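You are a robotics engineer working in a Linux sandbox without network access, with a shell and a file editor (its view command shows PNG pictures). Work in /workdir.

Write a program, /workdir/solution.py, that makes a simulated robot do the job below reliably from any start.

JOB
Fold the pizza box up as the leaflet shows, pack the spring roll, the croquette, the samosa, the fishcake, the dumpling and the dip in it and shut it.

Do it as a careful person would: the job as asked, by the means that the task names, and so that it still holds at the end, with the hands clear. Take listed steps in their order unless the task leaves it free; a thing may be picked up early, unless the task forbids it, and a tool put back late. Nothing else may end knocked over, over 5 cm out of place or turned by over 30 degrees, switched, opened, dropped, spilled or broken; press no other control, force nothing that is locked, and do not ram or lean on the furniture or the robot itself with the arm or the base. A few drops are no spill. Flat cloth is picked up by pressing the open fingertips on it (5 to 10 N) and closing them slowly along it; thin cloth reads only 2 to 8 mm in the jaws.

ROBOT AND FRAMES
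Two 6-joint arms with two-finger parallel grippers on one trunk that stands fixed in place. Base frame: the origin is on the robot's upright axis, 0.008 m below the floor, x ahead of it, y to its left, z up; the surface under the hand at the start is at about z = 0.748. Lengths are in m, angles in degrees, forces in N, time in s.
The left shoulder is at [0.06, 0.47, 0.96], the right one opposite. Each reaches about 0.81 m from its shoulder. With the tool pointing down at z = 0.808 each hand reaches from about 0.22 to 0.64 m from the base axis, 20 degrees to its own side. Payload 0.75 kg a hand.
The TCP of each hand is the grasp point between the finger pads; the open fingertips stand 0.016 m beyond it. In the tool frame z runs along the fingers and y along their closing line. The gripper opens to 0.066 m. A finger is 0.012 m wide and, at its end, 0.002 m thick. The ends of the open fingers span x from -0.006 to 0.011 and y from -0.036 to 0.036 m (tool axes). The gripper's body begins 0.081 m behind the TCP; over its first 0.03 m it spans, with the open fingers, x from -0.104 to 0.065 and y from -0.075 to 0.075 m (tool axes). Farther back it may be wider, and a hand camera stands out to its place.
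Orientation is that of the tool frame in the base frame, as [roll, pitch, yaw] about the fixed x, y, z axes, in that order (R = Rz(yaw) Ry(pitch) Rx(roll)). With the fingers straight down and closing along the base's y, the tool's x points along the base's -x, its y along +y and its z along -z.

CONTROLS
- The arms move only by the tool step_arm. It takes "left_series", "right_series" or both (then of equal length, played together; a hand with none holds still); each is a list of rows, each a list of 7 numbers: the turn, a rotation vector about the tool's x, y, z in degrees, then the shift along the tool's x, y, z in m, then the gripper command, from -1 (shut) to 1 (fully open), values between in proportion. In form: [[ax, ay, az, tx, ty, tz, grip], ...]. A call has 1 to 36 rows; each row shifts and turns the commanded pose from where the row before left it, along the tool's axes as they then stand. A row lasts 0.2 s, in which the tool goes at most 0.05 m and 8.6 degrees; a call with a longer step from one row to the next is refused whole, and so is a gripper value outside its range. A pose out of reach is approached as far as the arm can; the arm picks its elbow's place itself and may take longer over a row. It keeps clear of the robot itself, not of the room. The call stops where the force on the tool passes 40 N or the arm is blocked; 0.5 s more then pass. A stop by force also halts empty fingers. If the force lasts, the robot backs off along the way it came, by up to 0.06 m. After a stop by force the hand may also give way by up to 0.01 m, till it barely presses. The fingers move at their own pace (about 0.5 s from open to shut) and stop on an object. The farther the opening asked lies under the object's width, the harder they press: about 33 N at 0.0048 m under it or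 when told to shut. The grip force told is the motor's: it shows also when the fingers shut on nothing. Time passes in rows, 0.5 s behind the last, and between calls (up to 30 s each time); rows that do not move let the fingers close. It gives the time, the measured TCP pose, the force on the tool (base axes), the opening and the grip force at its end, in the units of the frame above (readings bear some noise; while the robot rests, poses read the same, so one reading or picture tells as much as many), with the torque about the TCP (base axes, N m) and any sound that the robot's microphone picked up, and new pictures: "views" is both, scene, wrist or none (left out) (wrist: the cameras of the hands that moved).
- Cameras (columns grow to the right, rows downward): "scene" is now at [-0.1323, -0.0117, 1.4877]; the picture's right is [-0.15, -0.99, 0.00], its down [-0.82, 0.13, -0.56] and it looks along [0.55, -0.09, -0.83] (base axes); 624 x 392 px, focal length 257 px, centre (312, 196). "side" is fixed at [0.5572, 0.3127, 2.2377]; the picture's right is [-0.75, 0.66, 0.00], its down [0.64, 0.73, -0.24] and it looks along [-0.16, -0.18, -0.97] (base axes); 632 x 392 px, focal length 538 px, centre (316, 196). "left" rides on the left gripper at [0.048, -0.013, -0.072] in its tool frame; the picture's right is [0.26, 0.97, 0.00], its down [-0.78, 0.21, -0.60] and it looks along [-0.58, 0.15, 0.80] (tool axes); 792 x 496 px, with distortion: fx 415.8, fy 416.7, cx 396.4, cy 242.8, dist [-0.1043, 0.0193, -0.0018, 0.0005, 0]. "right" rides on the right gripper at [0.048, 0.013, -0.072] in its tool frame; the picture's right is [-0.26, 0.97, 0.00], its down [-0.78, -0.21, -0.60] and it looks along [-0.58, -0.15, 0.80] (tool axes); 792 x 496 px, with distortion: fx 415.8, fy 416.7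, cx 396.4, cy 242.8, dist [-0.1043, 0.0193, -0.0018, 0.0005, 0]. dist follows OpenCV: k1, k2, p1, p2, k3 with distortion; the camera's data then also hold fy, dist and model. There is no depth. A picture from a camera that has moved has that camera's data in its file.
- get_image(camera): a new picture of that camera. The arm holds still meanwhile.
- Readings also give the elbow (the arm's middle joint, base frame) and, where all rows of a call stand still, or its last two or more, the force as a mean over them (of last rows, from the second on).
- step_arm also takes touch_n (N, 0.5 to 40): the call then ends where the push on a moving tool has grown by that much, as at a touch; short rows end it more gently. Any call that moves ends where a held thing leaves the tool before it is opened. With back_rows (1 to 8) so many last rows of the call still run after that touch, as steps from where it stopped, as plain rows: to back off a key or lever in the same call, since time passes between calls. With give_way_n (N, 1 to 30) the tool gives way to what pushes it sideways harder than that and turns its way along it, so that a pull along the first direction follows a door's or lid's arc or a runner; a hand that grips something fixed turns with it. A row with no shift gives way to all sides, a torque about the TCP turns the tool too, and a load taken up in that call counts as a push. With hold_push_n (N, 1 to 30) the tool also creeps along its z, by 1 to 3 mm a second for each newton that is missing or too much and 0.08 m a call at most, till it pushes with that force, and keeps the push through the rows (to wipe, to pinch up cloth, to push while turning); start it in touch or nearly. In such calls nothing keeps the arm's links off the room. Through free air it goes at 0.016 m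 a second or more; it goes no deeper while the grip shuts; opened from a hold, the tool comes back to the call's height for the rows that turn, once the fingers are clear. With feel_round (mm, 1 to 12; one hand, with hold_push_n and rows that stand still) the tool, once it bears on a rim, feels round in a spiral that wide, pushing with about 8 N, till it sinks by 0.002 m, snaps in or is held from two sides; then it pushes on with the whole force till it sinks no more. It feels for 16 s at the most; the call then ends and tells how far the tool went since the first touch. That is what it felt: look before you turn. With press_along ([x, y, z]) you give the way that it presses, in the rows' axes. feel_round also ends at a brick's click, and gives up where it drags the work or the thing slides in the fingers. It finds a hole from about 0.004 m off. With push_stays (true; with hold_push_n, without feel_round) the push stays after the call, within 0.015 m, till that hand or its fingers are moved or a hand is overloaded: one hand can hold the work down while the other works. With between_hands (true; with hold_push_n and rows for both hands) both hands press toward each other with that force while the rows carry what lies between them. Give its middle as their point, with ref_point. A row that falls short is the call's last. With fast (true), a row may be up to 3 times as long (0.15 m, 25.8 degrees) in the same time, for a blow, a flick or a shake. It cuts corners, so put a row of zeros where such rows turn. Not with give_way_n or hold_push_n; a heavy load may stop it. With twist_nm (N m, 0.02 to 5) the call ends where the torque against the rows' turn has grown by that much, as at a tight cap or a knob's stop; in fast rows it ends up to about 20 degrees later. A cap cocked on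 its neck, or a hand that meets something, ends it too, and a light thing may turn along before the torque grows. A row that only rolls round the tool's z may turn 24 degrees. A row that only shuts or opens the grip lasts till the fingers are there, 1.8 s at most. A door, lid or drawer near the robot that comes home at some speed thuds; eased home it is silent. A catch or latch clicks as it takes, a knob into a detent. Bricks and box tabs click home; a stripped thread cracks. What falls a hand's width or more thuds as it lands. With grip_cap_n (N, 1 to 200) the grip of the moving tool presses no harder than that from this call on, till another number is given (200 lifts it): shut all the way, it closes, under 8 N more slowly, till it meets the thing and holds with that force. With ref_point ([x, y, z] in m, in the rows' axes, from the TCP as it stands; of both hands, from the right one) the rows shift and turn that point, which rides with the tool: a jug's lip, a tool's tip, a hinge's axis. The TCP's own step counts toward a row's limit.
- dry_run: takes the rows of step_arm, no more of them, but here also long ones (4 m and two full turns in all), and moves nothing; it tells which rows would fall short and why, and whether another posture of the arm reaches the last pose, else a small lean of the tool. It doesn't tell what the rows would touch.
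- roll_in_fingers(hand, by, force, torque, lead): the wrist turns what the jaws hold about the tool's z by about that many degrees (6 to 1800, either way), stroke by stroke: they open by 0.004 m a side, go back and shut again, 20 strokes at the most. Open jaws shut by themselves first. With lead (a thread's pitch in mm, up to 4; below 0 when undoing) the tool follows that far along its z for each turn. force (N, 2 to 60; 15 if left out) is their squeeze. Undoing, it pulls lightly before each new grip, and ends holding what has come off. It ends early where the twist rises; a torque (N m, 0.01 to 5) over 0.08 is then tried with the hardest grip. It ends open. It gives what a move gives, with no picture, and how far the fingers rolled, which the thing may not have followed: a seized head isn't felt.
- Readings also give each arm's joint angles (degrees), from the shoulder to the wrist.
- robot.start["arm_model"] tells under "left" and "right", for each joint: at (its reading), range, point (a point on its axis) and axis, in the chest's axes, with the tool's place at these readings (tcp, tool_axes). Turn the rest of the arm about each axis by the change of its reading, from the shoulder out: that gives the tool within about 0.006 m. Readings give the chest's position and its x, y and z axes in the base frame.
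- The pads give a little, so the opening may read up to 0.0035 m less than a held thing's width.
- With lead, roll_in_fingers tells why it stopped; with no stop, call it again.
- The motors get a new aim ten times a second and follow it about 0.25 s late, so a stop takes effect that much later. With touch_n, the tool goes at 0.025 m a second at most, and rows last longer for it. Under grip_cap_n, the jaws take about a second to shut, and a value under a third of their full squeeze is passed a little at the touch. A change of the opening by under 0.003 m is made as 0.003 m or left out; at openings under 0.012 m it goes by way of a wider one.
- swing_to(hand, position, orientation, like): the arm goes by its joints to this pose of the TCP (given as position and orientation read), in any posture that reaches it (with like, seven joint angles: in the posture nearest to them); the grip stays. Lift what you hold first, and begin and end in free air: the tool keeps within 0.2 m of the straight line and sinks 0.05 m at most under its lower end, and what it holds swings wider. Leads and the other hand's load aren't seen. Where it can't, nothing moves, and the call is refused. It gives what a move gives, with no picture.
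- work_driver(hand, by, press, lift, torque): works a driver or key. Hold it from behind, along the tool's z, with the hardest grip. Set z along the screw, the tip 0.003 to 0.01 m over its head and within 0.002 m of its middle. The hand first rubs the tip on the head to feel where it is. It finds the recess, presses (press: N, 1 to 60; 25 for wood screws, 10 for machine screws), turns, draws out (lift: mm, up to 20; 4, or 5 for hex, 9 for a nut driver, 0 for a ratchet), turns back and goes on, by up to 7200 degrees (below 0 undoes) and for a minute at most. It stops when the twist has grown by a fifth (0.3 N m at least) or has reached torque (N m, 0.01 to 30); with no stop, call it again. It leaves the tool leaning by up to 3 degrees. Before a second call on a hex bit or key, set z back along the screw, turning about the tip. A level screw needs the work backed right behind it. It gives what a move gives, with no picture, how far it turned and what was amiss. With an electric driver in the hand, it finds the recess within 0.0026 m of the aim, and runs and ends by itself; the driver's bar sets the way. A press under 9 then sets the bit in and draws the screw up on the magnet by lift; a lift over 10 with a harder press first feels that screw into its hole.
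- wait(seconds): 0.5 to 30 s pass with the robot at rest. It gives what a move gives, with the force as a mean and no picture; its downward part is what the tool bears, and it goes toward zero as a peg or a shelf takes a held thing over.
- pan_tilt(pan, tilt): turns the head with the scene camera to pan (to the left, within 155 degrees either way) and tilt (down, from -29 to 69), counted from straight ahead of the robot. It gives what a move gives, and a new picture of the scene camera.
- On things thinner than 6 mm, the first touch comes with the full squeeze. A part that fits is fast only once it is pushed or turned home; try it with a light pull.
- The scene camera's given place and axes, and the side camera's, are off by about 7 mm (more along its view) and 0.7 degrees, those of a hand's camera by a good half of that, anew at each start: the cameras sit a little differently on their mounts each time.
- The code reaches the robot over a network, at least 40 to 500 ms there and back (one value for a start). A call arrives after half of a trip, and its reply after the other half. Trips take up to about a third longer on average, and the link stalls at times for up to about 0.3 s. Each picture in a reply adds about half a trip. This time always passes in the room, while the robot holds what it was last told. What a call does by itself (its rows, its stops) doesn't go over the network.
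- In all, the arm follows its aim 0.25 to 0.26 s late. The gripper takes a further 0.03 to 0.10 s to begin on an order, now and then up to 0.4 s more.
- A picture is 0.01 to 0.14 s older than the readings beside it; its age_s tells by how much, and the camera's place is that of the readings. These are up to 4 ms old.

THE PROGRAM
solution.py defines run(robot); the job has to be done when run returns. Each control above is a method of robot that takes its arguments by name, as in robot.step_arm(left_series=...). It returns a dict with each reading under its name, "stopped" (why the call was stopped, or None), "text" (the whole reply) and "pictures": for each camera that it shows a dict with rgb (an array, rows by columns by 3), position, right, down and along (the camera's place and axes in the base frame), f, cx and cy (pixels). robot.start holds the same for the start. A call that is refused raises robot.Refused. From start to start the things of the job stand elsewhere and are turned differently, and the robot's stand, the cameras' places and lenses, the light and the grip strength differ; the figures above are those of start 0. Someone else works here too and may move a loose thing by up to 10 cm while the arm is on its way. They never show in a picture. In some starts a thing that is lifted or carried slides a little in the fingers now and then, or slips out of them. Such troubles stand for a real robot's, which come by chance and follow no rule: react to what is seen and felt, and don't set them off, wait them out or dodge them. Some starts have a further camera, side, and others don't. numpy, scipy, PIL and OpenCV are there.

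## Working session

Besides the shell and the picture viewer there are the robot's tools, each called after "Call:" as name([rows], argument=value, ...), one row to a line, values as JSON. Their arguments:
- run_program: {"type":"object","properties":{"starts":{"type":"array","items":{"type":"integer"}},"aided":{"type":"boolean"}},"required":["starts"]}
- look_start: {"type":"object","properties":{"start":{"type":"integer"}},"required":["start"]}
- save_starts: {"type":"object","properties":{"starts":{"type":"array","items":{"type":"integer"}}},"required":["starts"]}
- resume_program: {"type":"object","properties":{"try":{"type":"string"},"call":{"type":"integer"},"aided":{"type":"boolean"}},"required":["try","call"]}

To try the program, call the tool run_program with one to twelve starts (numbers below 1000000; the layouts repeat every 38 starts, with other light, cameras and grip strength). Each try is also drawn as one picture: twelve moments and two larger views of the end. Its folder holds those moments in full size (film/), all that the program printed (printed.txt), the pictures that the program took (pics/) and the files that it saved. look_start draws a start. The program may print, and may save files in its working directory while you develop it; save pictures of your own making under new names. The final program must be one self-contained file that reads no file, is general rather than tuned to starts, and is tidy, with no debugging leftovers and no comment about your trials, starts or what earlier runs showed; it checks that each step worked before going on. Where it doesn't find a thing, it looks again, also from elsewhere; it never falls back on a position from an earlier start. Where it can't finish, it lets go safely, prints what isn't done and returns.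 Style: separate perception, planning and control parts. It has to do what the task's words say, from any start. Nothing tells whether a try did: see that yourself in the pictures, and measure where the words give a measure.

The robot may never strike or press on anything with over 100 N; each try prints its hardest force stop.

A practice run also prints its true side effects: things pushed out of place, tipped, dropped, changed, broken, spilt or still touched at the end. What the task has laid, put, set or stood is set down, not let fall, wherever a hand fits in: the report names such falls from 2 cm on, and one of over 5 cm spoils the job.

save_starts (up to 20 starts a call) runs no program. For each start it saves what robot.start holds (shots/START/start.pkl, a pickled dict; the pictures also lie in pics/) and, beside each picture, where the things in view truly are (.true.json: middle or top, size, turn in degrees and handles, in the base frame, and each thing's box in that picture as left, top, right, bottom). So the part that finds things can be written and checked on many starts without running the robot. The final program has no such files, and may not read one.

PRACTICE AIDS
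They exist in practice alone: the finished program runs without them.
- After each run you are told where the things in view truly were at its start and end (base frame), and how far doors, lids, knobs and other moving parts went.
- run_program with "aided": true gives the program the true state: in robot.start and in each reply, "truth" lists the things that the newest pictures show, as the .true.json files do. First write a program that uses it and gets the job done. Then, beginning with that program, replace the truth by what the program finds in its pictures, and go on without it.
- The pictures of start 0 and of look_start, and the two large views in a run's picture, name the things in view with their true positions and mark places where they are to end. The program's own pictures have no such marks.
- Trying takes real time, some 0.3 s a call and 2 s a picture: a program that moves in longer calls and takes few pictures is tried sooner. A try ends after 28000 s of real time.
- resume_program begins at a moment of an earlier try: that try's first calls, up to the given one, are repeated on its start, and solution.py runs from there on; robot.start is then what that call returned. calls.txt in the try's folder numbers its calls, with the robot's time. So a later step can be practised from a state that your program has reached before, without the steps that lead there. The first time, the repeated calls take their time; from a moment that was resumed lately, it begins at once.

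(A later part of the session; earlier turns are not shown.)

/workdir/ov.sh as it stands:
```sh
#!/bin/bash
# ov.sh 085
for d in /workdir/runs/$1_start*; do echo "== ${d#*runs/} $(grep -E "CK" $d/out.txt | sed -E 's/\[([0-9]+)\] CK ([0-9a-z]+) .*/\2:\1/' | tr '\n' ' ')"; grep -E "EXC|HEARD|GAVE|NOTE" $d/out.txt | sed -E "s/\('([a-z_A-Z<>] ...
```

```bash
cd /workdir; cat src/d_plan.py
```

```text
# ===========================================================================
# Planning: hand poses against the box
# ===========================================================================
# A spin of 1 or -1 picks one of the two ways round that the hand can take the same grip.

def pry_pose(name, along, skew, spin, box, inside, height, lean, gap):
    """One fingertip stands so far inside a crease; the other reaches out over the panel and is raised by the lean."""
    return (Box(box.frame).crease(name, 0) @ shift(-inside, along, height) @ turn(-Y, lean) @ turn(Z, skew) @ shift(gap / 2)
            @ axes(-Z, spin * Y))


def grip_pose(name, along, pitch, spin, box, angle, radius, back=0.0):
    """The jaws lie on both faces of a panel folded by the angle; the fingers point at the crease, less the pitch.

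    Where a wing is folded far, the hand leans away from the lid to leave the inner finger room.
    """
    lean = np.interp(angle, (120, 165), (0, -18 * np.sign(along) * (name in WINGS)))
    return box.crease(name, angle) @ shift(radius, along) @ turn(X, lean) @ turn(Z, pitch) @ shift(back) @ axes(-X, spin * Y)


def poke_pose(x, roll, box, y, z, lean, offset=0.0):
    """The hand leans toward the front about a point of the box frame; the jaws' middle lies the offset behind it."""
    return box.frame @ shift(x, y, z) @ turn(X, lean) @ shift(y=offset) @ turn(Z, roll) @ DOWN


def lid_point(wall, lid, reach):
    """y and z, in the box frame, of a point on the lid's outer face at a distance from its crease."""
    return place(BLANK.folded({"back wall": wall}).crease("lid", lid) @ shift(reach, 0, -CARD))[..., 1:].T


SIGHT = 18  # degrees off the fingers' direction at which a hand's camera has its clearest view


def viewpoint(target, heading, tilt, distance):
    """Hand pose from which its camera looks at the target."""
    return (shift(*target) @ turn(Z, heading) @ turn(-Y, tilt + SIGHT) @ shift(z=distance) @ turn(Y, SIGHT) @ DOWN
            @ shift(*-place(CAMERA_MOUNT["left"]) * (1, 0, 1)))


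def rest_poses(side, target):
    """Hand poses out of the other arm's way, with the target in sight."""
    spots = SHOULDER[side] + np.array([(0.23, -0.04, 0.08), (0.21, -0.04, 0.17), (0.16, 0.13, 0.17)]) * (1, SIGN[side], 1)
    x, y, z = (target - spots - 0.09 * Z).T
    heading, tilt = np.degrees([np.arctan2(y, x), np.arctan2(np.hypot(x, y), -z)])
    return flat_pose(*spots.T, heading) @ turn(-Y, np.clip(tilt - SIGHT, 0, 35)) @ DOWN


def survey_poses(side, variant):
    spots = {"left": [(0.3, 0.2, 0), (0.34, 0.28, 60), (0.3, 0.42, 0), (0.34, 0.45, -90)],
             "right": [(0.26, -0.16, 0), (0.29, -0.35, 40), (0.39, -0.36, 90)]}
    x, y, yaw = np.transpose(spots[side])
    return flat_pose(x, y, 1.04 + 0.012 * variant, yaw + 6 * variant) @ DOWN


# ===========================================================================
# Planning: the ways in which each piece of work can be done
# ===========================================================================
# A task is a list of options. An option is a tuple of ways that are all needed, the working hand's first.

BLANK = Box(SAME)
TRAY = BLANK.folded(dict.fromkeys(SIDES + EARS + FRONT, 90))
PRESS_DEPTH = 0.02  # how far below the fingertips the command of a pressing hand lies


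class Way:
    """One hand's part in a task.

    It has a pose function and, in the box frame, key poses (the first in free air), points that the card sweeps,
    and points that need the table under them.
    A hand that holds the box still does so at the second key pose, pressing down with some newtons.
    """

    def __init__(self, side, pose, keys, gap, cost=0.0, sweep=(), footing=(), press=0):
        self.side, self.pose, self.keys, self.gap, self.cost, self.press = side, pose, np.array(keys), gap, cost, press
        self.sweep, self.footing = np.reshape(sweep, (-1, 3)), np.reshape(footing, (-1, 3))


def sweep_of(box, name, angles):
    """Points that the card passes through as a crease is folded."""
    return np.vstack([apply(box.folded({name: np.array(angles)}).panel_frame(part), at_height(PANELS[part].outline, 0))
                      .reshape(-1, 3) for part in carried_by([name])])


def side_by_side(works, holds):
    """Those pairs of a working and a holding way whose hands keep clear of each other."""
    def apart(work, hold):
        spans = hand_balls(work.keys, work.gap)[:, :, None] - hand_balls(hold.keys[1], hold.gap)
        return (np.linalg.norm(spans, axis=-1) - HAND_BALLS[:, 3] - HAND_BALLS[:, 3:]).min()

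    return [(work, hold) for work, hold in product(works, holds) if work.side != hold.side and apart(work, hold) > 0.015]


@cache
def pry_task(name, alongs=(0, -0.04, 0.04, -0.07, 0.07), skew=0):
    options = []
    for side, along, spin in product(HANDS, alongs, (1, -1)):
        pose = partial(pry_pose, name, along, skew, spin)
        keys = [pose(BLANK, *key, FULL_GAP) for key in
                ((-0.02, 0.095, -8), (0.012, 0.05, -5), (0.012, -0.008, -5), (0.012, -PRESS_DEPTH, 0), (0.012, -PRESS_DEPTH, 30))]
        pin = place(pose(BLANK, 0.012, 0, 0, 0))
        options.append((Way(side, pose, keys, FULL_GAP, 2 * abs(along), sweep_of(BLANK, name, [30]), pin),))
    return options


def ear_root_task(ear):
    """Ways to pry a side up at the root of an ear, whose raised edge gives the finger a better hold.

    The hand stands askew, so that its other finger keeps out of the slit beside the ear.
    """
    side = PANELS[ear].parent
    end = PANELS[ear].crease[:3, 0] @ PANELS[side].crease[:3, 1]
    return pry_task(side, (0.1 * end,), 9 * end)


@cache
def ear_lift_task(side):
    return [lift + pry for ear in EARS if PANELS[ear].parent == side
            for lift, pry in product(pry_task(ear, (0,)), ear_root_task(ear))]


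@cache
def side_fold_task(name):
    options = []
    for side, along, pitch, spin in product(HANDS, (0, -0.05, 0.05), (0, -20, 20), (1, -1)):
        pose = partial(grip_pose, name, along, pitch, spin)
        keys = [*shift(0.015 * SIGN[name.split()[0]]) @ pose(BLANK, 90, [0.075, 0.015]), *pose(BLANK, [75, 110, OVERFOLD[name]], 0.03)]
        options.append((Way(side, pose, keys, FULL_GAP, abs(along) + abs(pitch) / 200),))
    return options


@cache
def carry_ways(name):
    ways = []
    for side, along, pitch, spin in product(HANDS, (0, -0.05, 0.05), (0, -30, 30), (1, -1)):
        pose = partial(grip_pose, name, along, pitch, spin)
        ways.append(Way(side, pose, pose(BLANK, 88, 0.025, [0.055, 0]), 0.045, abs(along) + abs(pitch) / 300))
    return ways


@cache
def pin_ways():
    """Ways to hold the blank still by pressing on a part that lies flat."""
    ways = []
    for side, y, lean in (("right", -0.125, 50), ("right", -0.135, 30), ("right", -0.19, 45), ("right", -0.2, 25),
                          ("left", 0.2, -25), ("left", 0.3, 0)):
        for x, roll in product((-0.07, 0, 0.07), (0, 90, 180, 270)):
            pose = partial(poke_pose, x, roll, y=y, lean=lean)
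            ways.append(Way(side, pose, pose(BLANK, z=[0.05, CARD, -0.01]), 0.0, footing=(x, y, 0), press=8))
    return ways


OVERFOLD = dict.fromkeys(SIDES, 143) | dict.fromkeys(EARS, 160) | dict.fromkeys(WINGS, 172)


def twist_ways(box, name, start, sides, radius, height, slants):
    """Ways to grip an upright panel from above, at a height over the middle of its crease, and turn it."""
    up = PANELS[name].crease[:3, 1] @ PANELS[PANELS[name].parent].crease[:3, 0]
    ways = []
    for side, (rank, slant), spin in product(sides, enumerate(slants), (1, -1)):
        pose = partial(grip_pose, name, up * height, up * (90 - slant), spin, radius=radius)
        keys = [pose(box, start, back=0.045), *pose(box, np.linspace(start, OVERFOLD[name], 7))]
        ways.append(Way(side, pose, keys, 0.035 if name in WINGS else 0.045, rank / 20))
    return ways


@cache
def ear_task(name, start=0):
    return side_by_side(twist_ways(TRAY, name, start, HANDS, 0.04, 0.005, [0]), pin_ways())


def poke_ways(side, xs, rolls, keys, gap, sweep=(), footing=()):
    poses = [partial(poke_pose, x, roll) for x, roll in product(xs, rolls)]
    return [Way(side, pose, [pose(BLANK, *key) for key in keys], gap, 2 * abs(pose.args[0] - xs[0]), sweep, footing)
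            for pose in poses]


@cache
def slide_ways():
    keys = [(0.07, 0.07, 0), (0.07, -0.008, 0)]
    return [way for side in HANDS
            for way in poke_ways(side, (0, -0.04, 0.04), (0, 180), keys, FULL_GAP, footing=(-0.04, 0.1, 0))]


STANDING = 50  # the angle from which a side can be gripped from above


def standing_sides(box):
    return [name for name in SIDES if box.angles[name] > STANDING]


def moving_ways(box):
    """Ways to take the box by a side, clear of the lid; while no side stands, to press on the blank."""
    lid = [solid for name, solid in zip(PANELS, box.placed(SAME).solids) if name in carried_by(["lid"])]
    return [way for name in standing_sides(box) for way in carry_ways(name)
            if min((solid.distance(hand_balls(way.keys, way.gap)) - HAND_BALLS[:, 3]).min() for solid in lid) > 0.01
            ] or slide_ways()


def hold_ways(side, name, ys, pitches, press):
    """Ways to hold the tray down by a side, the hand leaning toward the front by the pitch."""
    ways, s = [], SIGN[name.split()[0]]
    for y, pitch, spin in product(ys, pitches, (1, -1)):
        pose = partial(grip_pose, name, y * s, -pitch * s, spin)
        keys = [*pose(BLANK, 90, 0.03, [0.08, 0]), pose(BLANK, 90, 0.015)]
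        ways.append(Way(side, pose, keys, 0.04, abs(y - ys[0]) + abs(pitch - pitches[0]) / 200, press=press))
    return ways


WALL_TOP_EDGE = -0.1003  # y of the crease above the inner wall


@cache
def front_task():
    """The right hand rolls the front over while the left one holds the tray; then that one pinches and presses it home."""
    options = []
    for name, roll in zip(SIDES, (0, 180)):
        x = 0.068 * SIGN[name.split()[0]]
        wedges = poke_ways("right", [x], [roll], [(-0.228, 0.06, 30), (-0.222, 0.005, 32), (-0.207, 0.005, 38),
                                                  (-0.069, 0.045, 43, -0.026)], 0.0)
        pinches = poke_ways("left", [-x], [roll], [(-0.087, 0.085, 0), (-0.103, 0.006, 0)], 0.055)
        presses = poke_ways("left", (0, -0.04, 0.04), (90, 270), [(WALL_TOP_EDGE, 0.1, 0), (WALL_TOP_EDGE, 0.03, 0)], 0.0)
        options += product(wedges, hold_ways("left", name, (0.04, 0), (0, -20, -35), 12), pinches, presses)
    return options


@cache
def tray_ways():
    return [way for name in SIDES for way in hold_ways("right", name, [-0.05], (35, 25, 45), 15)]


def lid_at(box, wall, lid):
    return box.folded({"back wall": wall, "lid": lid})


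def behind_lid(wall, lid, flap):
    """y, z and lean of shut fingers that get under the lid's edge, stand it up and go down behind it."""
    edge = PANELS["lid"].width + PANELS["lid flap"].width * max(np.cos(np.radians(flap)), 0)
    totals = np.linspace(max(wall + lid - 8, 2), max(wall + lid - 8, 93), 10)
    y, z = lid_point(wall, totals - wall, np.linspace(edge - 0.016, 0.185, 10))
    leans = np.interp(totals, (0, 25), (-42, -60))
    crease_y, crease_z = lid_point(wall, 90, 0)
    return [(y[0] + 0.04, max(z[0] + 0.02, 0.07), leans[0]), *zip(y, z, leans),
            (crease_y - 0.003, crease_z + 0.06, -60), (crease_y + 0.022, 0.035, -55), (0.185, 0.005, -48)]


BACK_WALL_PUSH = [(0.138, 0.005, -48), (0.137, 0.02, -48), (0.123, 0.032, -48), (0.11, 0.036, -48)]


def back_wall_ways(wall, lid, flap, xs=(0, -0.05, 0.05), more_keys=()):
    keys = [*behind_lid(wall, lid, flap), *BACK_WALL_PUSH, *more_keys]
    return poke_ways("left", xs, (0, 180), keys[:1] + keys[1:11:3] + keys[11:], 0.0,
                     sweep_of(TRAY.folded({"back wall": wall, "lid flap": flap}), "lid", np.linspace(lid, 90 - wall, 8)))


@cache
def back_wall_task(wall=0, lid=0, flap=0):
    return list(product(back_wall_ways(wall, lid, flap), tray_ways()))


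@cache
def wing_task(name, wall=35, lid=5, start=0):
    return list(product(twist_ways(lid_at(TRAY, wall, lid), name, start, ["left"], 0.037, 0.054, (15, 10, 5, 0, -10)),
                        tray_ways()))


FLAP_FOLD = [(18, 22, 90), (18, 22, 125), (18, 22, 90), (25, 33, 78)]  # angles of back wall, lid and flap


@cache
def flap_task(wall=35, lid=5, flap=0):
    wall, lid, flap = np.transpose([(wall, lid, flap)] * 2 + FLAP_FOLD + FLAP_FOLD[-1:])
    works = []
    for along, pitch, spin in product((0, -0.04, 0.04), (0, -15, 15), (1, -1)):
        pose = partial(grip_pose, "lid flap", along, pitch, spin, radius=0.025)
        keys = pose(lid_at(TRAY, wall, lid), flap, back=np.r_[0.045, np.zeros(len(flap) - 2), 0.045])
        works.append(Way("left", pose, keys, 0.05, 2 * abs(along) + abs(pitch) / 150))
    return list(product(works, tray_ways()))


LID_PUSH = [(0.123, 0.034, -70), (0.11, 0.036, -68), (0.11, 0.036, -36), (0.11, 0.036, -34)]  # the lower of the open fingers
BOX_STOP = [(-0.135, 0.1, 50), (-0.122, 0.042, 50), (-0.112, 0.042, 50)]
FLAP_TUCK = [(58, 25, 0.062), (74, 25, 0.062), (75, 32, 0.036), (83.5, 33, 0.03), (84, 15, 0.032), (84.5, 15, 0.06)]
LID_HOME = (90, 20, 0.06)


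def tuck_key(lid, lean, gap):
    """One fingertip lies on the lid, at that angle, near its edge; the other hangs over the edge, before the flap."""
    return *lid_point(90, lid, 0.172), lean, -gap / 2


@cache
def closing_task(wall=30, lid=5, flap=75):
    """The left hand pushes the lid over from behind while the right one stops the box and then tucks the flap in."""
    pushes = back_wall_ways(wall, lid, flap, [0], [(*key, -FULL_GAP / 2) for key in LID_PUSH])
    tucks = [tuck_key(*key) for key in (*FLAP_TUCK, LID_HOME)]
    return list(product(pushes, poke_ways("right", [0], (0, 180), BOX_STOP + tucks, 0.0)))


@cache
def lid_press_task():
    return [(way,) for way in poke_ways("right", [0], (0, 180), [tuck_key(*FLAP_TUCK[0]), tuck_key(*LID_HOME)], FULL_GAP)]


@cache
def reach_task(slot):
    """The right hand, which can get at the foods, gets to a place in the box."""
    poses = [flat_pose(*slot, [0.08, 0.01], yaw) @ turn(-Y, 25) @ DOWN for yaw in (60, 90, 120)]
    return [(Way("right", None, keys, 0.05),) for keys in poses]


def folds_left(box):
    """The folding tasks that the box still needs, in their order."""
    needs = [(task(name), name, angle) for name in SIDES
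             for task, angle in ((ear_lift_task, 7), (pry_task, STANDING), (side_fold_task, 68))]
    needs += [(ear_task(name), name, 60) for name in EARS]
    needs += [(front_task(), "front wall", 70), (back_wall_task(), "lid", 15)]
    needs += [(wing_task(name), name, 60) for name in WINGS] + [(flap_task(), "lid flap", 60)]
    return [task for task, name, angle in needs if box.angles[name] < angle]


# ===========================================================================
# Planning: choosing ways, places for the box and routes for the arms
# ===========================================================================

def joint_margin(q):
    return np.minimum(q - JOINT_LOW, JOINT_HIGH - q).min(-1)


def joint_line(start, goal):
    return np.linspace(start, goal, int(np.max(abs(goal - start) / (3.5, 3.5, 5, 6, 6, 6))) + 2)[1:]


EASILY, BARELY = 0.12, -0.15  # merits that will do: as a rule, and where there is no better place


class Planner:
    """Rates poses by their ease: 1 with room to spare, 0 at the limit of the joints or of the free space."""

    def __init__(self, world, calibration):
        self.world, self.calibration = world, calibration

    def things(self):
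        """What stands on the table besides the box, each with the distance to keep from it."""
        world = self.world
        return [(LEAFLET.at(world.leaflet), 0.015), (BOARD.at(world.board), 0.004)] + [
            (FOOD_SOLIDS[name].at(frame), 0.006) for name, frame in world.foods.items()]

    @staticmethod
    def clearance(balls, things):
        """How much room an arm has to spare; its upper arm may come near the robot's body."""
        lower = len(BALL_RADII) - len(LINK_SHARES)
        spare = [(solid.distance(balls) - BALL_RADII).min(-1) - margin for solid, margin in things]
        spare += [(solid.distance(balls) - BALL_RADII)[..., :lower].min(-1) - 0.016 for solid in ROBOT_BODY]
        return np.min(spare, axis=0)

    def ease(self, side, poses, gap, things):
        q = joints_for(side, poses)
        balls = arm_balls(side, q, gap)
        lowest = (balls[..., 2] - BALL_RADII)[..., 2 * len(FINGER_BALLS):].min(-1)
        room = np.minimum(self.clearance(balls, things), lowest - np.minimum(self.world.table_height, poses[..., 2, 3]))
        return np.minimum(np.minimum(joint_margin(q - self.calibration.offsets[side]) / 10, 1), room / 0.02)

    def on_map(self, layer, points):
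        return map_coordinates(self.world.table_map[layer], np.moveaxis(TABLE_GRID.cells(points), -1, 0), order=1, cval=-1)

    def card_room(self, points):
        """How far the card is from touching something."""
        solids = [*ROBOT_BODY, LEAFLET.at(self.world.leaflet), BOARD.at(self.world.board @ shift(z=0.02))]
        return np.min([solid.distance(points).min(-1) for solid in solids], axis=0)

    def way_ease(self, way, frames):
        poses = frames[:, None] @ way.keys
        q = joints_for(way.side, poses)
        # The wrist must not come straight between two key poses either.
        least_bend = np.minimum(q[:, 1:, 4], q[:, :-1, 4]) * np.cos(np.radians(np.diff(q[..., 3]) / 2))
        margins = np.hstack([joint_margin(q - self.calibration.offsets[way.side]), least_bend - JOINT_LOW[4]])
        ease = np.minimum(margins.min(1) / 10, 1)
        ease[abs(np.diff(q, axis=1)).max((1, 2)) > 170] = -1
        able = ease > BARELY
        if able.any():
            poses = poses[able]
            limits = [self.ease(way.side, poses, way.gap, self.things()).min(1)]
            limits += list((self.on_map(0, apply(frames[able], way.footing)).T - 0.006) / 0.02)
            if len(way.sweep):
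                limits.append((self.card_room(apply(frames[able], way.sweep)) - 0.004) / 0.015)
            ease[able] = np.min(limits, axis=0)
        return ease

    def rate(self, task, frames):
        """The merit of each option with the box at each frame; it is negative where the option can't be done."""
        eases = {way: self.way_ease(way, frames) for way in set().union(*task)}
        return np.array([np.min([eases[way] for way in option], axis=0) * (1 - sum(way.cost for way in option))
                         for option in task])

    def choose(self, task, held=None, least=EASILY):
        """The best option with the box where it is, if possible one that keeps the held way; None without any."""
        merits = self.rate(task, self.world.box.frame[None])[:, 0]
        best = np.argmax(merits + [held in option and merit > 0.2 for option, merit in zip(task, merits)])
        return task[best] if merits[best] > least else None

    def sides_in_order(self):
        """The side that is begun or easier to get at comes first; the far one if the blank has to be moved anyway."""
        def readiness(name):
            merits = [self.rate(task(name), box.frame[None]).max() for task in (ear_lift_task, pry_task)]
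            return box.angles[name] // 7 + max(min(merits), EASILY + 0.01 * (name == "far side"))

        box = self.world.box
        return sorted(SIDES, key=readiness, reverse=True)

    def box_room(self, frames):
        """How much room the box has to spare at each frame."""
        box = self.world.box.placed(SAME)
        rim = np.flatnonzero(RIM_PARTS < len(PANELS))[::4]
        outline = np.vstack([moved(box.frames[RIM_PARTS[rim]], RIM_POINTS[rim]), sweep_of(box, "floor", [0])])
        outline = apply(frames, outline[(abs(outline[:, 0]) > 0.09) | (abs(outline[:, 1]) > 0.1)])
        floor = apply(frames, at_height(0.8 * PANELS["floor"].outline, 0))
        return np.min([self.card_room(outline) - 0.012, self.on_map(1, outline).min(-1) - 0.012,
                       self.on_map(0, floor).min(-1)], axis=0)

    def place_scores(self, tasks, frames, least):
        """A place has to serve the first task, and is the better the more of the following ones it serves too."""
        room, scores = self.box_room(frames), 0
        merit = np.where(room > 0, 0.5 + room / 0.02, -1)
        for rank, task in enumerate(tasks):
            able = merit > least
            if able.any():
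                merit[able] = np.minimum(merit[able], self.rate(task, frames[able]).max(0))
            scores += np.where(merit > least, np.minimum(merit, 0.7) * (1 if rank else 3), 0 if rank else -np.inf)
        return scores

    def good_places(self, tasks, spacing, least):
        """Steps in x, y and yaw to places for the tasks, the best and nearest first."""
        now = self.world.box.frame
        yaws = np.arange(-48, 49, spacing * 640) if standing_sides(self.world.box) else yaw_of(now)
        x, y, yaw = np.reshape(np.meshgrid(np.arange(0.25, 0.6, spacing), np.arange(-0.1, 0.45, 0.0125), yaws), (3, -1))
        frames = flat_pose(x, y, now[2, 3], yaw)
        steps = np.column_stack([x - now[0, 3], y - now[1, 3], yaw - yaw_of(now)])
        scores = -2 * np.hypot(steps[:, 0], steps[:, 1]) - abs(steps[:, 2]) / 200
        scores += np.concatenate([self.place_scores(tasks, frames[i:i + 1000], least) for i in range(0, len(frames), 1000)])
        return steps[np.argsort(-scores)[:min(np.isfinite(scores).sum(), 100)]]

    def find_move(self, tasks):
        """The way to move the box to a good place for the tasks, and its frames on the way there."""
        now, ways = self.world.box.frame, moving_ways(self.world.box)
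        even = np.linspace(0, 1, 11)
        early, late = np.minimum(2 * even, 1), np.maximum(2 * even - 1, 0)
        timings = [(even, even, even), *product((late, early), (early, late), (even, early, late))]
        for spacing, least in (0.0125, EASILY), (0.00625, BARELY):
            for step, timing in product(self.good_places(tasks, spacing, least + 0.1), timings):
                dx, dy, turned = step[:, None] * timing
                path = shift(dx, dy) @ now @ turn(Z, turned)
                room = self.box_room(path)
                if room.min() > min(room[0], -0.002) - 0.002:
                    merits = self.rate([(way,) for way in ways], path).min(1)
                    if merits.max() > least:
                        return ways[merits.argmax()], path
        raise Setback("there is no place to which the box can be moved for the next step")

    def route(self, side, start, goal, gap, other_balls):
        """Joint angles from start to goal that keep the arm clear of everything."""
        table = Solid(np.array([[0, 0, 1, -self.world.table_height]]))
        things = [(solid, 0) for solid in [table, *self.world.box.solids, *[solid for solid, _ in self.things()]]]

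        def room(q):
            balls = arm_balls(side, q, gap)
            spans = cdist(balls.reshape(-1, 3), other_balls).reshape(*balls.shape[:-1], -1)
            return np.minimum(self.clearance(balls, things), ((spans - BALL_RADII).min(-1) - BALL_RADII).min(-1))

        ends = np.array([start, goal])
        end_room = room(ends).min()
        if room(joint_line(start, goal)).min() > min(0.03, end_room - 0.001):
            return joint_line(start, goal)
        hands = forward(side, ends)
        away = shift(*0.1 * unit((place(hands) - place(self.world.box.frame)) * (1, 1, 0)).T)
        raised = [*shift(z=[0.03, 0.07, 0.12, 0.2, 0.3])[:, None] @ hands, *shift(z=[0.02, 0.2])[:, None] @ away @ hands,
                  hands @ shift(z=-0.07)]
        raised = joints_for(side, np.concatenate(raised))
        drawn_in = [np.r_[q[0], bend, q[3:]] for q in ends for bend in ((-20, 90), (-10, 60), (-25, 120))]
        nodes = np.vstack([ends, raised[joint_margin(raised) > 0], drawn_in])
        costs, least = np.zeros((2, len(nodes), len(nodes)))
        for i, j in combinations(range(len(nodes)), 2):
            rooms = room(joint_line(nodes[i], nodes[j]))
            costs[i, j] = np.sum(1 + (np.maximum(0.04 - rooms, 0) / 0.012) ** 4)
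            least[i, j] = least[j, i] = rooms.min()
        _, toward_goal = shortest_path(costs, directed=False, indices=1, return_predecessors=True)
        path, node = [], 0
        while node != 1:
            if least[node, toward_goal[node]] < min(0.004, end_room) - 0.003:
                raise Setback(f"the {side} arm has no free route")
            path += list(joint_line(nodes[node], nodes[toward_goal[node]]))
            node = toward_goal[node]
        return path

    def rest_pose(self, side):
        poses = rest_poses(side, place(self.world.box.frame))
        things = self.things() + [(solid, 0.01) for solid in self.world.box.solids]
        return poses[np.minimum(self.ease(side, poses, FULL_GAP, things), 0.5).argmax()]

    def viewpoints(self, side, targets, distance, tilts=(-15, 5, 25)):
        """Joint angles at which a hand's camera looks at one of the targets from free space."""
        heading, tilt = np.reshape(np.meshgrid(np.arange(0, 360, 30), tilts), (2, -1))
        poses = np.concatenate([viewpoint(target, heading, tilt, distance) for target in targets])
        things = self.things() + [(solid, 0.02) for solid in self.world.box.solids]
        return joints_for(side, poses[self.ease(side, poses, FULL_GAP, things) > 0.9])


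def most_varied(stances, taken, count):
    """Picks joint angles that differ as much as can be from those taken and from each other."""
    picked = []
    while len(picked) < min(count, len(stances)):
        weights = np.array([1.5, 1.5, 1, 1.5, 1.5, 0.5])
        picked.append(stances[cdist(stances * weights, (taken + picked) * weights).min(1).argmax()])
    return picked
```

```bash
cd /workdir; cat src/h_lid.py src/i_food.py src/j_shut.py src/y_run.py src/z_dev.py; cat mk.sh
```

```text
# ===========================================================================
# Control: the lid
# ===========================================================================

def near_present(box, names, within):
    return {name: (max(box.angles[name] - within, 0), box.angles[name] + within) for name in names}


def rounded_angles(box, names):
    return [5 * round(box.angles[name] / 5) for name in names]


def leave_lid(bench, way):
    """The hand behind the back wall goes out from under the lid, which sinks after it."""
    arm, pose = bench.arms[way.side], partial(way.pose, bench.box)
    arm.stay(2, push=0)
    arm.move(pose(0.2, 0.036, -48), pose(0.3, 0.045, -52), metres=0.012, gap=0)
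    arm.move(pose(0.38, 0.1, -45))
    bench.expect({"back wall": 40, "lid": 20})
    bench.stand_back(arm)


def raise_back_wall(bench):
    """The lid's crease is the softer one, so the fingers have to push on the back wall itself."""
    for _ in bends(bench, "back wall", 17):
        angles = rounded_angles(bench.box, LID)
        way, _ = bench.get_ready(back_wall_task(*angles))
        arm, pose = bench.arms[way.side], partial(way.pose, bench.box)
        path, push = pose(*np.transpose(behind_lid(*angles))), pose(*np.transpose(BACK_WALL_PUSH))
        bench.doubt = dict.fromkeys(BACK, (0, 70))
        if sum(angles[:2]) < 10:
            bench.slip_under(arm, pose([0.415, 0.388], 0.005, -42), -HALF_LENGTH, 9)
        arm.move(*path[1:-1], gap=0, squeeze=10)
        snap('left','scene') #DBG
        bench.slip_under(arm, [path[-1], *push[:2]], -HALF_LENGTH, 12)
        snap('left','scene') #DBG
        arm.move(*push[2:], metres=0.006)
        arm.stay(push=-5 * bench.box.frame[:3, 1], finger=0)
        bench.rig.wait(25)
        snap('left','scene') #DBG
        leave_lid(bench, way)


def fold_wings(bench):
    for name in WINGS:
        for _ in bends(bench, name, 86):
            raise_back_wall(bench)
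            way, _ = bench.get_ready(wing_task(name, *rounded_angles(bench.box, (*BACK, name))))
            bench.doubt = near_present(bench.box, BACK, 16) | {name: (0, 130)}
            twist(bench, way, name, bench.box, 30)


def fold_flap(bench):
    for _ in bends(bench, "lid flap", 62):
        raise_back_wall(bench)
        way, _ = bench.get_ready(flap_task(*rounded_angles(bench.box, LID)))
        arm, box = bench.arms[way.side], bench.box

        def lead(*states):
            wall, lid, flap = np.vstack([np.linspace(*pair, 10) for pair in zip(states, states[1:])]).T
            arm.move(*way.pose(lid_at(box, wall, lid), flap))

        bench.doubt = dict.fromkeys(BACK, (0, 60)) | {"lid flap": (0, 120)}
        arm.move(*way.pose(box, box.angles["lid flap"], back=[0.04, 0]), gap=way.gap)
        arm.settle()
        arm.grip_card()
        lead([box.angles[name] for name in LID], *FLAP_FOLD[:2])
        bench.rig.wait(30)
        snap('left','scene') #DBG
        lead(*FLAP_FOLD[1:])
        arm.let_go(way.gap)
        arm.back_off(0.06)
        bench.expect(dict(zip(LID, (30, 10, 75))))
        bench.look(arm)


# ===========================================================================
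# Control: packing
# ===========================================================================

FOOD_SQUEEZE = 4  # N; soft food keeps a dent from 7 N on


def bring_box_near(bench):
    raise_back_wall(bench)
    bench.release_hold()
    tasks = [closing_task(*rounded_angles(bench.box, LID)), *[reach_task(food.slot) for food in reversed(FOODS.values())]]
    bench.move_box(tasks)


def sight_food(bench, arm, name):
    """Finds a food precisely from close above; tells whether it lies where it was thought to, else forgets its place."""
    world = bench.world
    expected, period = world.foods.pop(name), FOODS[name].period
    found = find_foods(bench.rig.views([arm.side]), [name], place(expected), 0, expected[2, 3], world.solids()).get(name)
    if found is None or np.linalg.norm(place(found) - place(expected)) > 0.02:
        return False
    turned = (yaw_of(found) - yaw_of(expected) + period / 2) % period - period / 2
    world.foods[name] = flat_pose(*place(found), yaw_of(expected) + turned)
    return abs(turned) < 12


def seek_food(bench, name):
    """Looks over the board, the box and the table round them, from more and more places, till the food is found."""
    world, arm = bench.world, bench.arms["right"]
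    bench.rest(bench.arms["left"])
    ends = apply(world.board, [(0, -0.08, 0), (0, 0.08, 0)])
    middle = (place(world.board) + place(bench.box.frame)) / 2
    search = partial(find_foods, middle=middle, reach=0.33, height=world.table_height + BOARD_HEIGHT / 2)
    stances, views = [arm.joints], bench.rig.views(HANDS)
    for targets in [middle], ends, [place(bench.box.frame), middle], [*ends, place(bench.box.frame)]:
        for target in targets:
            for q in most_varied(bench.planner.viewpoints(arm.side, [target], 0.3, (-35, -15, 5)), stances, 1):
                stances.append(q)
                bench.travel(arm, forward(arm.side, q), FULL_GAP)
                views += bench.rig.views([arm.side])
        found = search(views, [name], solids=world.solids())
        if found:
            break
    found = found or search(views, FOODS, solids=bench.box.solids)
    world.foods |= {food: world.on_surface(frame) for food, frame in found.items()}
    if name not in found:
        raise Setback(f"the {name} was not found")


def pick(arm, name, pose):
    """Takes a food softly; tells whether it sits well in the jaws."""
    arm.move(pose @ shift(z=-0.04), gap=width_of(name) + 0.018)
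    arm.settle()
    arm.move(pose, metres=0.008)
    dbg('pick lag',mm(place(arm.hand)-place(pose))) #DBG
    if place(arm.hand)[2] < place(pose)[2] + 0.007:
        arm.settle(0.002)
        arm.stay(4, gap=0, squeeze=FOOD_SQUEEZE)
        arm.shut(FOOD_SQUEEZE)
        fsnap(arm,name) #DBG
        if -0.004 < arm.gap - FOODS[name].gap < 0.008:
            return True
    arm.let_go(width_of(name) + 0.018)
    arm.back_off(0.07)
    return False


def set_down(arm, pose):
    arm.move(shift(z=0.012) @ pose, metres=0.012)
    arm.settle(0.003)
    arm.move(shift(z=0.001) @ pose, metres=0.004)
    dbg('place lag',mm(place(arm.hand)-place(arm.aim)),'g%.1f'%(arm.gap*1e3)) #DBG
    arm.carrying = False
    arm.stay(4, gap=arm.gap + 0.012)
    arm.back_off(0.055, metres=0.012)
    arm.move(pose @ FOOD_HOVER, gap=FULL_GAP)


def carry(world, arm, name, stage):
    """Takes the held food to the stage's goal; if it slips out or the arm is held up, its place is left unknown."""
    start = world.foods.pop(name)
    path = carry_path(world, start, stage.goal) @ stage.grip
    arm.carrying = True
    try:
        arm.move(*path, shift(z=0.024) @ stage.goal @ stage.grip, degrees=6)
        set_down(arm, stage.goal @ stage.grip)
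        world.foods[name] = stage.goal
    except Setback:
        arm.carrying = False
        arm.move(*[shift(z=path[0, 2, 3] - arm.aim[2, 3]) @ arm.aim] * 5)
        if abs(arm.gap - FOODS[name].gap) < 0.008:
            arm.move(path[0])
            set_down(arm, start @ stage.grip)


def pack(bench, name):
    world = bench.world

    def is_packed():
        return name in world.foods and FoodPlanner(bench.planner, name).is_home()

    for _ in attempts(is_packed, f"the {name} did not get into the box", 8):
        if name not in world.foods:
            seek_food(bench, name)
            continue
        stage = FoodPlanner(bench.planner, name).next_stage()
        dbg('stage',name,stage.side,'tilt',round(np.degrees(np.arccos(-stage.grip[2,2]))),'merit %.2f'%stage.merit,mm(place(world.foods[name])),'->',mm(place(stage.goal))) #DBG
        arm = bench.arms[stage.side]
        bench.rest(bench.arms[OTHER[stage.side]])
        bench.travel(arm, world.foods[name] @ stage.grip @ FOOD_HOVER, FULL_GAP)
        if sight_food(bench, arm, name) and pick(arm, name, world.foods[name] @ stage.grip):
            carry(world, arm, name, stage)
            if name in world.foods:
                sight_food(bench, arm, name)
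            bench.look(arm)


# ===========================================================================
# Control: shutting the box
# ===========================================================================

def push_lid_over(bench, push, stop):
    """While the box is stopped from the front, one finger stands the back wall up and the other one tips the lid.

    Tells whether the wings went in; if not, the lid is let back.
    """
    pusher, stopper = bench.arms[push.side], bench.arms[stop.side]
    pose, backward = partial(push.pose, bench.box), bench.box.frame[:3, 1]
    stops = stop.pose(bench.box, *np.transpose(BOX_STOP))
    bench.travel(stopper, stops[0], 0)
    stopper.move(stops[1])
    stopper.settle()
    stopper.move(stops[2], metres=0.005)
    bench.doubt = dict.fromkeys(BACK, (0, 70))
    pusher.move(*pose(*np.transpose(behind_lid(*rounded_angles(bench.box, LID))))[1:-1], gap=0, squeeze=200)
    pusher.settle()
    snap('left','scene') #DBG
    pusher.move(pose(0.185, 0.006, -48), *pose(*np.transpose(BACK_WALL_PUSH))[:-1], metres=0.008)
    stopper.stay(2, push=3 * backward, finger=0)
    snap('left','scene') #DBG
    for share in np.linspace(0, 1, 5)[1:]:
        key = np.add(np.multiply(BACK_WALL_PUSH[-2], 1 - share), np.multiply(LID_PUSH[0], share))
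        pusher.move(*[pose(*key, -share * FULL_GAP / 2)] * 2, gap=share * FULL_GAP)
        snap('left','scene') #DBG
    path = pose(*np.transpose(LID_PUSH), -FULL_GAP / 2)
    pusher.move(path[1], metres=0.003, push=-4 * backward, finger=pusher.finger_toward(-Z))
    snap('left','scene') #DBG
    pusher.move(path[2], degrees=2)
    snap('left','scene') #DBG
    pusher.move(path[3], degrees=1, push=0)
    dbg('pusher lag',mm(pusher.lag)) #DBG
    stopper.stay(2, push=0)
    stopper.move(stops[1], stops[0] @ shift(z=-0.02))
    if pusher.lag < 0.012:
        stopper.move(stop.pose(bench.box, *tuck_key(*FLAP_TUCK[0])) @ shift(z=-0.03), gap=FULL_GAP)
        bench.expect({"back wall": 90, "lid": 64})
        bench.doubt = {"lid": (25, 80)}
        bench.look(stopper, roam=False)
        if bench.box.angles["lid"] > 50:
            return True
    pusher.move(path[1], path[0], degrees=4)
    bench.doubt = dict.fromkeys(BACK, (0, 70)) | dict.fromkeys((*WINGS, "lid flap"), (40, 110))
    leave_lid(bench, push)
    return False


def tuck_flap(bench, way):
    """One finger brings the lid down while the other keeps the flap inside the front wall."""
    arm = bench.arms[way.side]
    for i, (lid, lean, gap) in enumerate(FLAP_TUCK):
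        arm.move(*[way.pose(bench.box, *tuck_key(lid, lean, gap))] * 3, gap=gap, squeeze=200, metres=0.005, degrees=3)
        if i == 0:
            arm.settle()
        snap('right','scene') #DBG


def press_lid_home(bench, way):
    arm = bench.arms[way.side]
    arm.move(way.pose(bench.box, *tuck_key(*LID_HOME)), metres=0.005, degrees=3, gap=LID_HOME[2])
    arm.press(-6 * Z, arm.finger_toward(Z))
    bench.rig.wait(30)
    snap('right','scene') #DBG
    arm.stay(2, push=0)
    arm.back_off(0.09, metres=0.008)


def lid_opening(box):
    return 180 - sum(box.angles[name] for name in BACK)


def shut_box(bench):
    for _ in attempts(lambda: lid_opening(bench.box) < 3.3, "the lid does not stay shut"):
        ranges = {"back wall": (40, 92), "lid": (20, 96)}
        if lid_opening(bench.box) < 12:  # the flap is still inside
            stop, = bench.get_ready(lid_press_task())
            bench.doubt = ranges
            press_lid_home(bench, stop)
        else:
            push, stop = bench.get_ready(closing_task(*rounded_angles(bench.box, LID)))
            if not push_lid_over(bench, push, stop):
                fold_wings(bench)
                bring_box_near(bench)
                continue
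            bench.doubt = ranges
            tuck_flap(bench, stop)
            press_lid_home(bench, stop)
            bench.arms[push.side].back_off(0.08, metres=0.01)
        bench.expect(dict.fromkeys(LID + WINGS, 90))
        bench.stand_back(bench.arms[stop.side])


# ===========================================================================
# Control: the whole job
# ===========================================================================

STEPS = [("find the things", Bench.survey), ("fold the sides up", fold_sides), ("fold the ears in", fold_ears),
         ("roll the front wall over", fold_front), ("raise the back wall", raise_back_wall),
         ("fold the wings in", fold_wings), ("fold the lid flap in", fold_flap),
         ("bring the box to the board", bring_box_near),
         *[(f"pack the {name}", partial(pack, name=name)) for name in FOODS], ("shut the box", shut_box)]


def see_through(bench, text, step):
    """Does a step; after a setback the hands let go, look again and try anew. Tells whether the step got done."""
    for looker in None, *HANDS, *HANDS, "left":
        try:
            if step is Bench.survey:
                bench.rest_arms()
            elif looker:
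                bench.stand_back(bench.arms[looker])
            step(bench)
            return True
        except (Setback, ValueError) as setback:
            print(f"Trying to {text}: {setback}")
            exc(setback) #DBG
            bench.let_go()
    return False


def run(robot):
    bench = Bench(robot)
    for done, (text, step) in enumerate(STEPS):
        if not see_through(bench, text, step):
            with suppress(Setback):
                bench.rest_arms()
            print("Not done: " + "; ".join(text for text, _ in STEPS[done:]))
            return
    print("The box is folded, packed and shut.")

# ---- development harness ----
import pickle, builtins, time, traceback, sys
np.set_printoptions(precision=3, suppress=True, linewidth=200)
class Log:
    def __init__(s,robot):
        s.robot=robot; s.log=[]; s.start=robot.start; s.Refused=robot.Refused; s.T={}; s.age={}; s.add('start',{},robot.start)
    def add(s,n,k,r):
        s.log.append((n,k,{a:(b if a!='pictures' else {c:{x:y for x,y in p.items() if x!='rgb'} for c,p in b.items()}) for a,b in r.items() if a!='text'}))
        for c,p in r.get('pictures',{}).items():
            p['file']='c%04d_%s.jpg'%(s.n(),c); cv2.imwrite(p['file'],p['rgb'][...,::-1],[cv2.IMWRITE_JPEG_QUALITY,95,cv2.IMWRITE_JPEG_SAMPLING_FACTOR,cv2.IMWRITE_JPEG_SAMPLING_FACTOR_444])
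        if n=='step_arm': s.T={}
        for t in r.get('truth',[]) if r.get('pictures') else []: s.T[t['name'].replace('pizza box ','').replace('left','near').replace('right','far').replace('lid wing','wing')]=t
        if r.get('stopped'): dbg('STOPPED',r['stopped'][:110])
        if r.get('heard'): dbg('HEARD',r['heard'])
        for a in r:
            if 'leant' in a or 'out of reach' in a: dbg('NOTE',a,r[a])
    def n(s): return len(s.log)-1+CALL0
    def __getattr__(s,n):
        if n.startswith('__'): raise AttributeError(n)
        def f(**k):
            r=getattr(s.robot,n)(**k); s.add(n,k,r); return r
        return f
def dbg(*a): builtins.print('[%d]'%LOG.n() if LOG else '',*a,file=OUT or sys.stdout,flush=True)
def short(n): return ''.join(w[0] for w in n.split())+('g' if 'wing' in n else '')
def mm(v): return ' '.join(str(int(round(1e3*x))) for x in np.ravel(v))
class _P(pickle.Pickler):
    def persistent_id(s,o):
        if o is LOG and o is not None: return 'LOG'
        if (isinstance(o,type) or type(o) is type(dbg)) and globals().get(o.__name__) is o and o.__module__==Log.__module__: return o.__name__
class _U(pickle.Unpickler):
    def persistent_load(s,i): return globals()[i]
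def dump(name,state):
    with open(name,'wb') as f: _P(f).dump(state)
def load(name): return _U(open(name,'rb')).load()
def checkpoint(name,state): dump('ck_%s.pkl'%name.replace(' ','_'),(LOG.n(),state)); dbg('CK',name,'t=%d real=%d'%(state.rig.reply['clock'],time.time()-T0))
def light(v): return dict(camera=v.camera,joints=v.joints,gaps=v.gaps,picture={k:x for k,x in v.picture.items() if k!='rgb'})
def box_report(b,names=()):
    T=LOG.T; t=T.get('pizza box'); s='box %s y%.1f'%(mm(place(b.frame)[:2]),yaw_of(b.frame))
    if t: s+=' err %s %.1f t%g'%(mm(place(b.frame)-t['centre']),yaw_of(b.frame)-t['yaw'],t['tilt'])
    for n in PANELS:
        tv=T.get(n,{}).get('now')
        if n in names or (tv is not None and abs(tv-b.angles[n])>6): s+=' %s%s=%d'%('' if n in names else '!',short(n),round(b.angles[n]))+('' if tv is None else '/%d'%round(tv))
    return s
def snap(*cams):
    if 'truth' not in LOG.start: return
    for c in cams: r=LOG.get_image(camera=c)
    t=LOG.T.get('pizza box'); R=[x for n,k,x in LOG.log if 'clock' in x and 'left_wrist_force' in x][-1]; h=cams[0]
    dbg('snap',*([mm(t['centre']),'y%g t%g'%(t['yaw'],t['tilt'])] if t else []),*['%s%d'%(short(n),round(LOG.T[n]['now'])) for n in PANELS if n in LOG.T and abs(LOG.T[n]['now'])>1],'F%d,%d,%d g%.1f'%(*R[h+'_wrist_force'],R[h+'_finger_gap']*1e3))
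def fsnap(arm,name):
    if 'truth' not in LOG.start: return
    LOG.get_image(camera=arm.side); t=LOG.T.get(name); dbg('  ',name,*([mm(t['centre']),'y%g t%g'%(t['yaw'],t['tilt']),'in hand',mm(apply(inverse(arm.hand),t['centre']))] if t else []),'g%.1f f%.1f'%(arm.gap*1e3,arm.rig.reply[arm.side+'_finger_force']))
LOOKS=[]; FLOOKS=[]
def _foods(r,views,names,middle,reach,height,solids=()):
    a=(middle,reach,height,solids)
    FLOOKS.append(dict(views=[light(v) for v in views],names=list(names),args=a,truth=dict(LOG.T),result=r)); dump('flooks.pkl',FLOOKS); T=LOG.T
    dbg('foods',len(FLOOKS)-1,*[n[:3]+'%d'%(100*SCORES.get(n,0))+(':none' if n not in r else ':?' if n not in T else ':'+mm((place(r[n])-T[n]['centre'])[:2]).replace(' ',',')) for n in names])
def wrap(owner,name,after):
    get,put=(owner.__getitem__,owner.__setitem__) if isinstance(owner,dict) else (partial(getattr,owner),partial(setattr,owner)); f=get(name)
    def g(*a,**k):
        try: r=f(*a,**k)
        except Setback as e:
            if LOG: after(e,*a,**k)
            raise
        if LOG: after(r,*a,**k)
        return r
    put(name,g)
def _track(r,views,world,ranges,*a,**k):
    bad=isinstance(r,Setback); LOOKS.append(dict(n=LOG.n(),views=[light(v) for v in views],frame=world.box.frame,angles=world.box.angles,ranges=ranges,truth=dict(LOG.T),result=None if bad else (r.frame,r.angles)))
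    dbg('look',len(LOOKS)-1,*(('FAIL',r,box_report(world.box,ranges)) if bad else (box_report(r,ranges),)))
def _survey(r,b):
    if isinstance(r,Setback): return
    c=b.rig.calibration; T={t['name']:t for n,k,x in LOG.log for t in x.get('truth',[])}; LOG.T={'pizza box':T['pizza box']} if T else {}
    dbg('survey',box_report(b.box),'leaf',mm(place(b.world.leaflet)[:2]),round(yaw_of(b.world.leaflet)),'off',*[o.round(1) for o in c.offsets.values()],*[n[:2]+(str(round(1e3*np.linalg.norm((place(F)-T[n]['centre'])[:2]))) if n in T else '') for n,F in b.world.foods.items()])
def _cal(r,views,*a): dump('survey.pkl',[light(v) for v in views])
wrap(globals(),'find_foods',_foods); wrap(globals(),'track_box',_track); wrap(globals(),'calibrate',_cal); wrap(globals(),'find_things',_cal); wrap(Bench,'survey',_survey)
def wayname(w): return w.side[0]+str([round(float(x),3) if not isinstance(x,str) else short(x) for x in w.pose.args]+[float(x) for x in w.pose.keywords.values()]).replace(' ','').replace("'",'').replace('.0,',',').replace('.0]',']')
wrap(Planner,'find_move',lambda r,*a:dbg('MOVE',*((r,) if isinstance(r,Setback) else (wayname(r[0]),'to',mm(place(r[1][-1])[:2]),round(yaw_of(r[1][-1]))))))
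wrap(Bench,'get_ready',lambda r,*a:isinstance(r,Setback) or dbg('ready',*[wayname(w) for w in r]))
wrap(Arm,'grip_card',lambda r,a:0.0012<a.gap<0.003 or dbg('grip gap',a.gap))
STEPS[0]=(STEPS[0][0],Bench.survey)
def exc(e): dbg('EXC',[(f.name,f.lineno) for f in traceback.extract_tb(e.__traceback__) if f.name not in('g','run','main','steps','see_through')],repr(e))
def steps(job,a,b=99):
    for i,(text,action) in list(enumerate(STEPS))[a:b]:
        if not see_through(job,text,action): dbg('GAVE UP',text); job.rest_arms(); return
        checkpoint(str(i),job); save(job)
def save(job): pickle.dump(LOG.log,open('log.pkl','wb')); dump('looks.pkl',(job.rig.calibration,job.world,LOOKS))
LOG=OUT=None; CALL0=0; T0=time.time()
def run(robot):
    global LOG,OUT,CALL0,T0
    OUT=open('out.txt','w'); LOG=Log(robot); T0=time.time()
    if RESUME and robot.start['clock']>1:
        CALL0,job=min(map(load,RESUME),key=lambda c:sum(np.linalg.norm(np.subtract(c[1].rig.reply[h+'_position'],robot.start[h+'_position'])) for h in HANDS) if 'left_position' in robot.start else abs(c[1].rig.reply['clock']+1-robot.start['clock']))
    else: job=Bench(LOG)
    try: main(job)
    except Exception as e: exc(e)
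    finally: save(job); checkpoint('end',job)
#!/bin/bash
# mk.sh main.py [checkpoint.pkl ...]
cd /workdir; m=$1; shift
(cat src/[a-z]_*.py $m; echo -n "RESUME=["; for f in "$@"; do echo -n "'/workdir/$(ls $f)',"; done; echo "]") > solution.py
python3 -m py_compile solution.py
```

```bash
cd /workdir; grep -n -A32 "def grip_side" old/src_081/f_bench.py; grep -n -A22 "def fold_sides" old/src_081/g_fold.py; grep -n "STANDING" old/src_081/*.py src/*.py; ./ov.sh 085
```

```text
186:    def grip_side(self, way, radius):
187-        """Grips a side from above, standing it up if it leans out; gives the radius at which it is held."""
188-        arm, name = self.arms[way.side], way.pose.args[0]
189-        outward = self.box.crease(name, self.box.angles[name])[:3, 0] * (1, 1, 0)
190-        aside = shift(*outward * WALL_HEIGHT / 2)
191-        radius = radius if self.box.angles[name] > 60 else 0.009
192-        arm.move(*aside @ way.pose(self.box, 90, radius, [0.07 - radius] * 2), gap=0.03 + 0.06 * np.linalg.norm(outward))
193-        arm.move(aside @ way.pose(self.box, 90, radius))
194-        arm.settle(0.002)
195-        arm.move(way.pose(self.box, 90, radius), metres=0.004, gap=0, squeeze=15)
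196-        arm.grip_card()
197-        return radius
198-
199-    def move_box(self, tasks):
200-        """Slides the box to a place that suits the tasks: by a side if one stands, else by pressing on the blank."""
201-        self.release_hold()
202-        sides = standing_sides(self.box)
203-        way, path = self.planner.find_move(tasks)
204-        if is_near(path[0], path[-1], 0.006, 2):
205-            return
206-        arm = self.arms[way.side]
207-        self.rest(self.arms[OTHER[way.side]])
208-        if not self.hover(way):
209-            return
210-        self.doubt = {name: (20, 100) for name in sides if self.box.angles["front wall"] < 70}
211-        if sides:
212-            self.grip_side(way, 0.025)
213-        else:
214-            arm.move(way.pose(self.box, 0.07, 0.012, 0), gap=way.gap)
215-            arm.move(way.pose(self.box, 0.07, CARD / 2, 0), metres=0.004)
216-            arm.press(-6 * Z)
217-        grip = inverse(self.box.frame) @ arm.aim
218-        arm.move(*path[1:] @ grip, metres=0.01, degrees=2.5)
90:def fold_sides(bench):
91-    for name in bench.planner.sides_in_order():
92-        for _ in bends(bench, name, 72):
93-            pry_up(bench, name)
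94-            way, = bench.get_ready(side_fold_task(name))
95-            arm, pose = bench.arms[way.side], partial(way.pose, bench.box)
96-            bench.doubt = {name: (20, 110)}
97-            radius = bench.grip_side(way, 0.03)
98-            if radius < 0.03:
99-                arm.move(*pose([125, 80], radius), degrees=4)
100-                arm.stay(2, gap=0.02)
101-                arm.move(pose(78, 0.03), metres=0.006)
102-                arm.grip_card()
103-            overfold(arm, partial(pose, radius=0.03), 90, OVERFOLD[name], 20)
104-            bench.expect(dict.fromkeys(carried_by([name]), 0) | {name: 85})
105-            bench.look(arm)
106-
107-
108-def twist(bench, way, name, box, seconds):
109-    """Grips an upright panel from above and turns it about its crease, which then lies as in the given box."""
110-    arm, angle = bench.arms[way.side], bench.box.angles[name]
111-    aside = shift(*place(way.pose(bench.box, angle)) - place(way.pose(box, angle)))
112-    arm.move(*aside @ way.pose(box, angle, back=[0.04, 0]), gap=way.gap)
src/d_plan.py:184:STANDING = 50  # the angle from which a side can be gripped from above
src/d_plan.py:188:    return [name for name in SIDES if box.angles[name] > STANDING]
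src/d_plan.py:314:             for task, angle in ((ear_lift_task, 7), (pry_task, STANDING), (side_fold_task, 68))]
== 085_start0 0:62 1:518 2:677 3:759 4:823 5:867 6:886 7:908 8:931 9:961 10:984 11:1008 12:1036 13:1056 14:1138 end:1138 
[289] EXC [fold_sides, bends] Setback('the far side does not stay folded')
[743] HEARD click, click
== 085_start1 0:62 1:434 2:563 3:649 4:712 5:759 6:780 7:801 8:827 9:854 10:876 11:897 12:968 13:993 14:1080 end:1080 
[207] EXC [fold_sides, overfold, move, follow] Setback('the left arm was  10 (left hand):  40 N 
[632] HEARD click, click
== 085_start15 0:59 1:385 2:552 3:787 4:867 5:931 6:951 7:977 8:1002 9:1098 10:1126 11:1174 12:1223 13:1267 14:1389 end:1389 
[782] HEARD click, click
== 085_start20 0:62 1:565 2:696 3:885 4:970 5:1016 6:1037 7:1058 8:1086 9:1115 10:1142 11:1189 12:1245 13:1271 14:1375 end:1375 
[253] EXC [fold_sides, pry_up, get_ready, move_box, find_move] Setback('there is no place to which the box can be moved for the next step')
[765] EXC [fold_front, pinch_front, move, follow] Setback('the left arm was  3 (left hand):  40 N  (hand on the other arm)
[865] HEARD click, click
== 085_start34 0:61 1:433 2:576 3:663 4:726 5:789 6:813 7:835 8:865 9:890 10:964 11:988 12:1011 13:1033 14:1118 end:1118 
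[658] HEARD click, click
== 085_start7 0:62 1:379 2:527 3:607 4:675 5:718 6:737 7:763 8:813 9:860 10:916 11:944 12:972 13:998 14:1080 end:1080 
[593] HEARD click, click
[653] NOTE the left forearm leant on something, up to 11 N 
```

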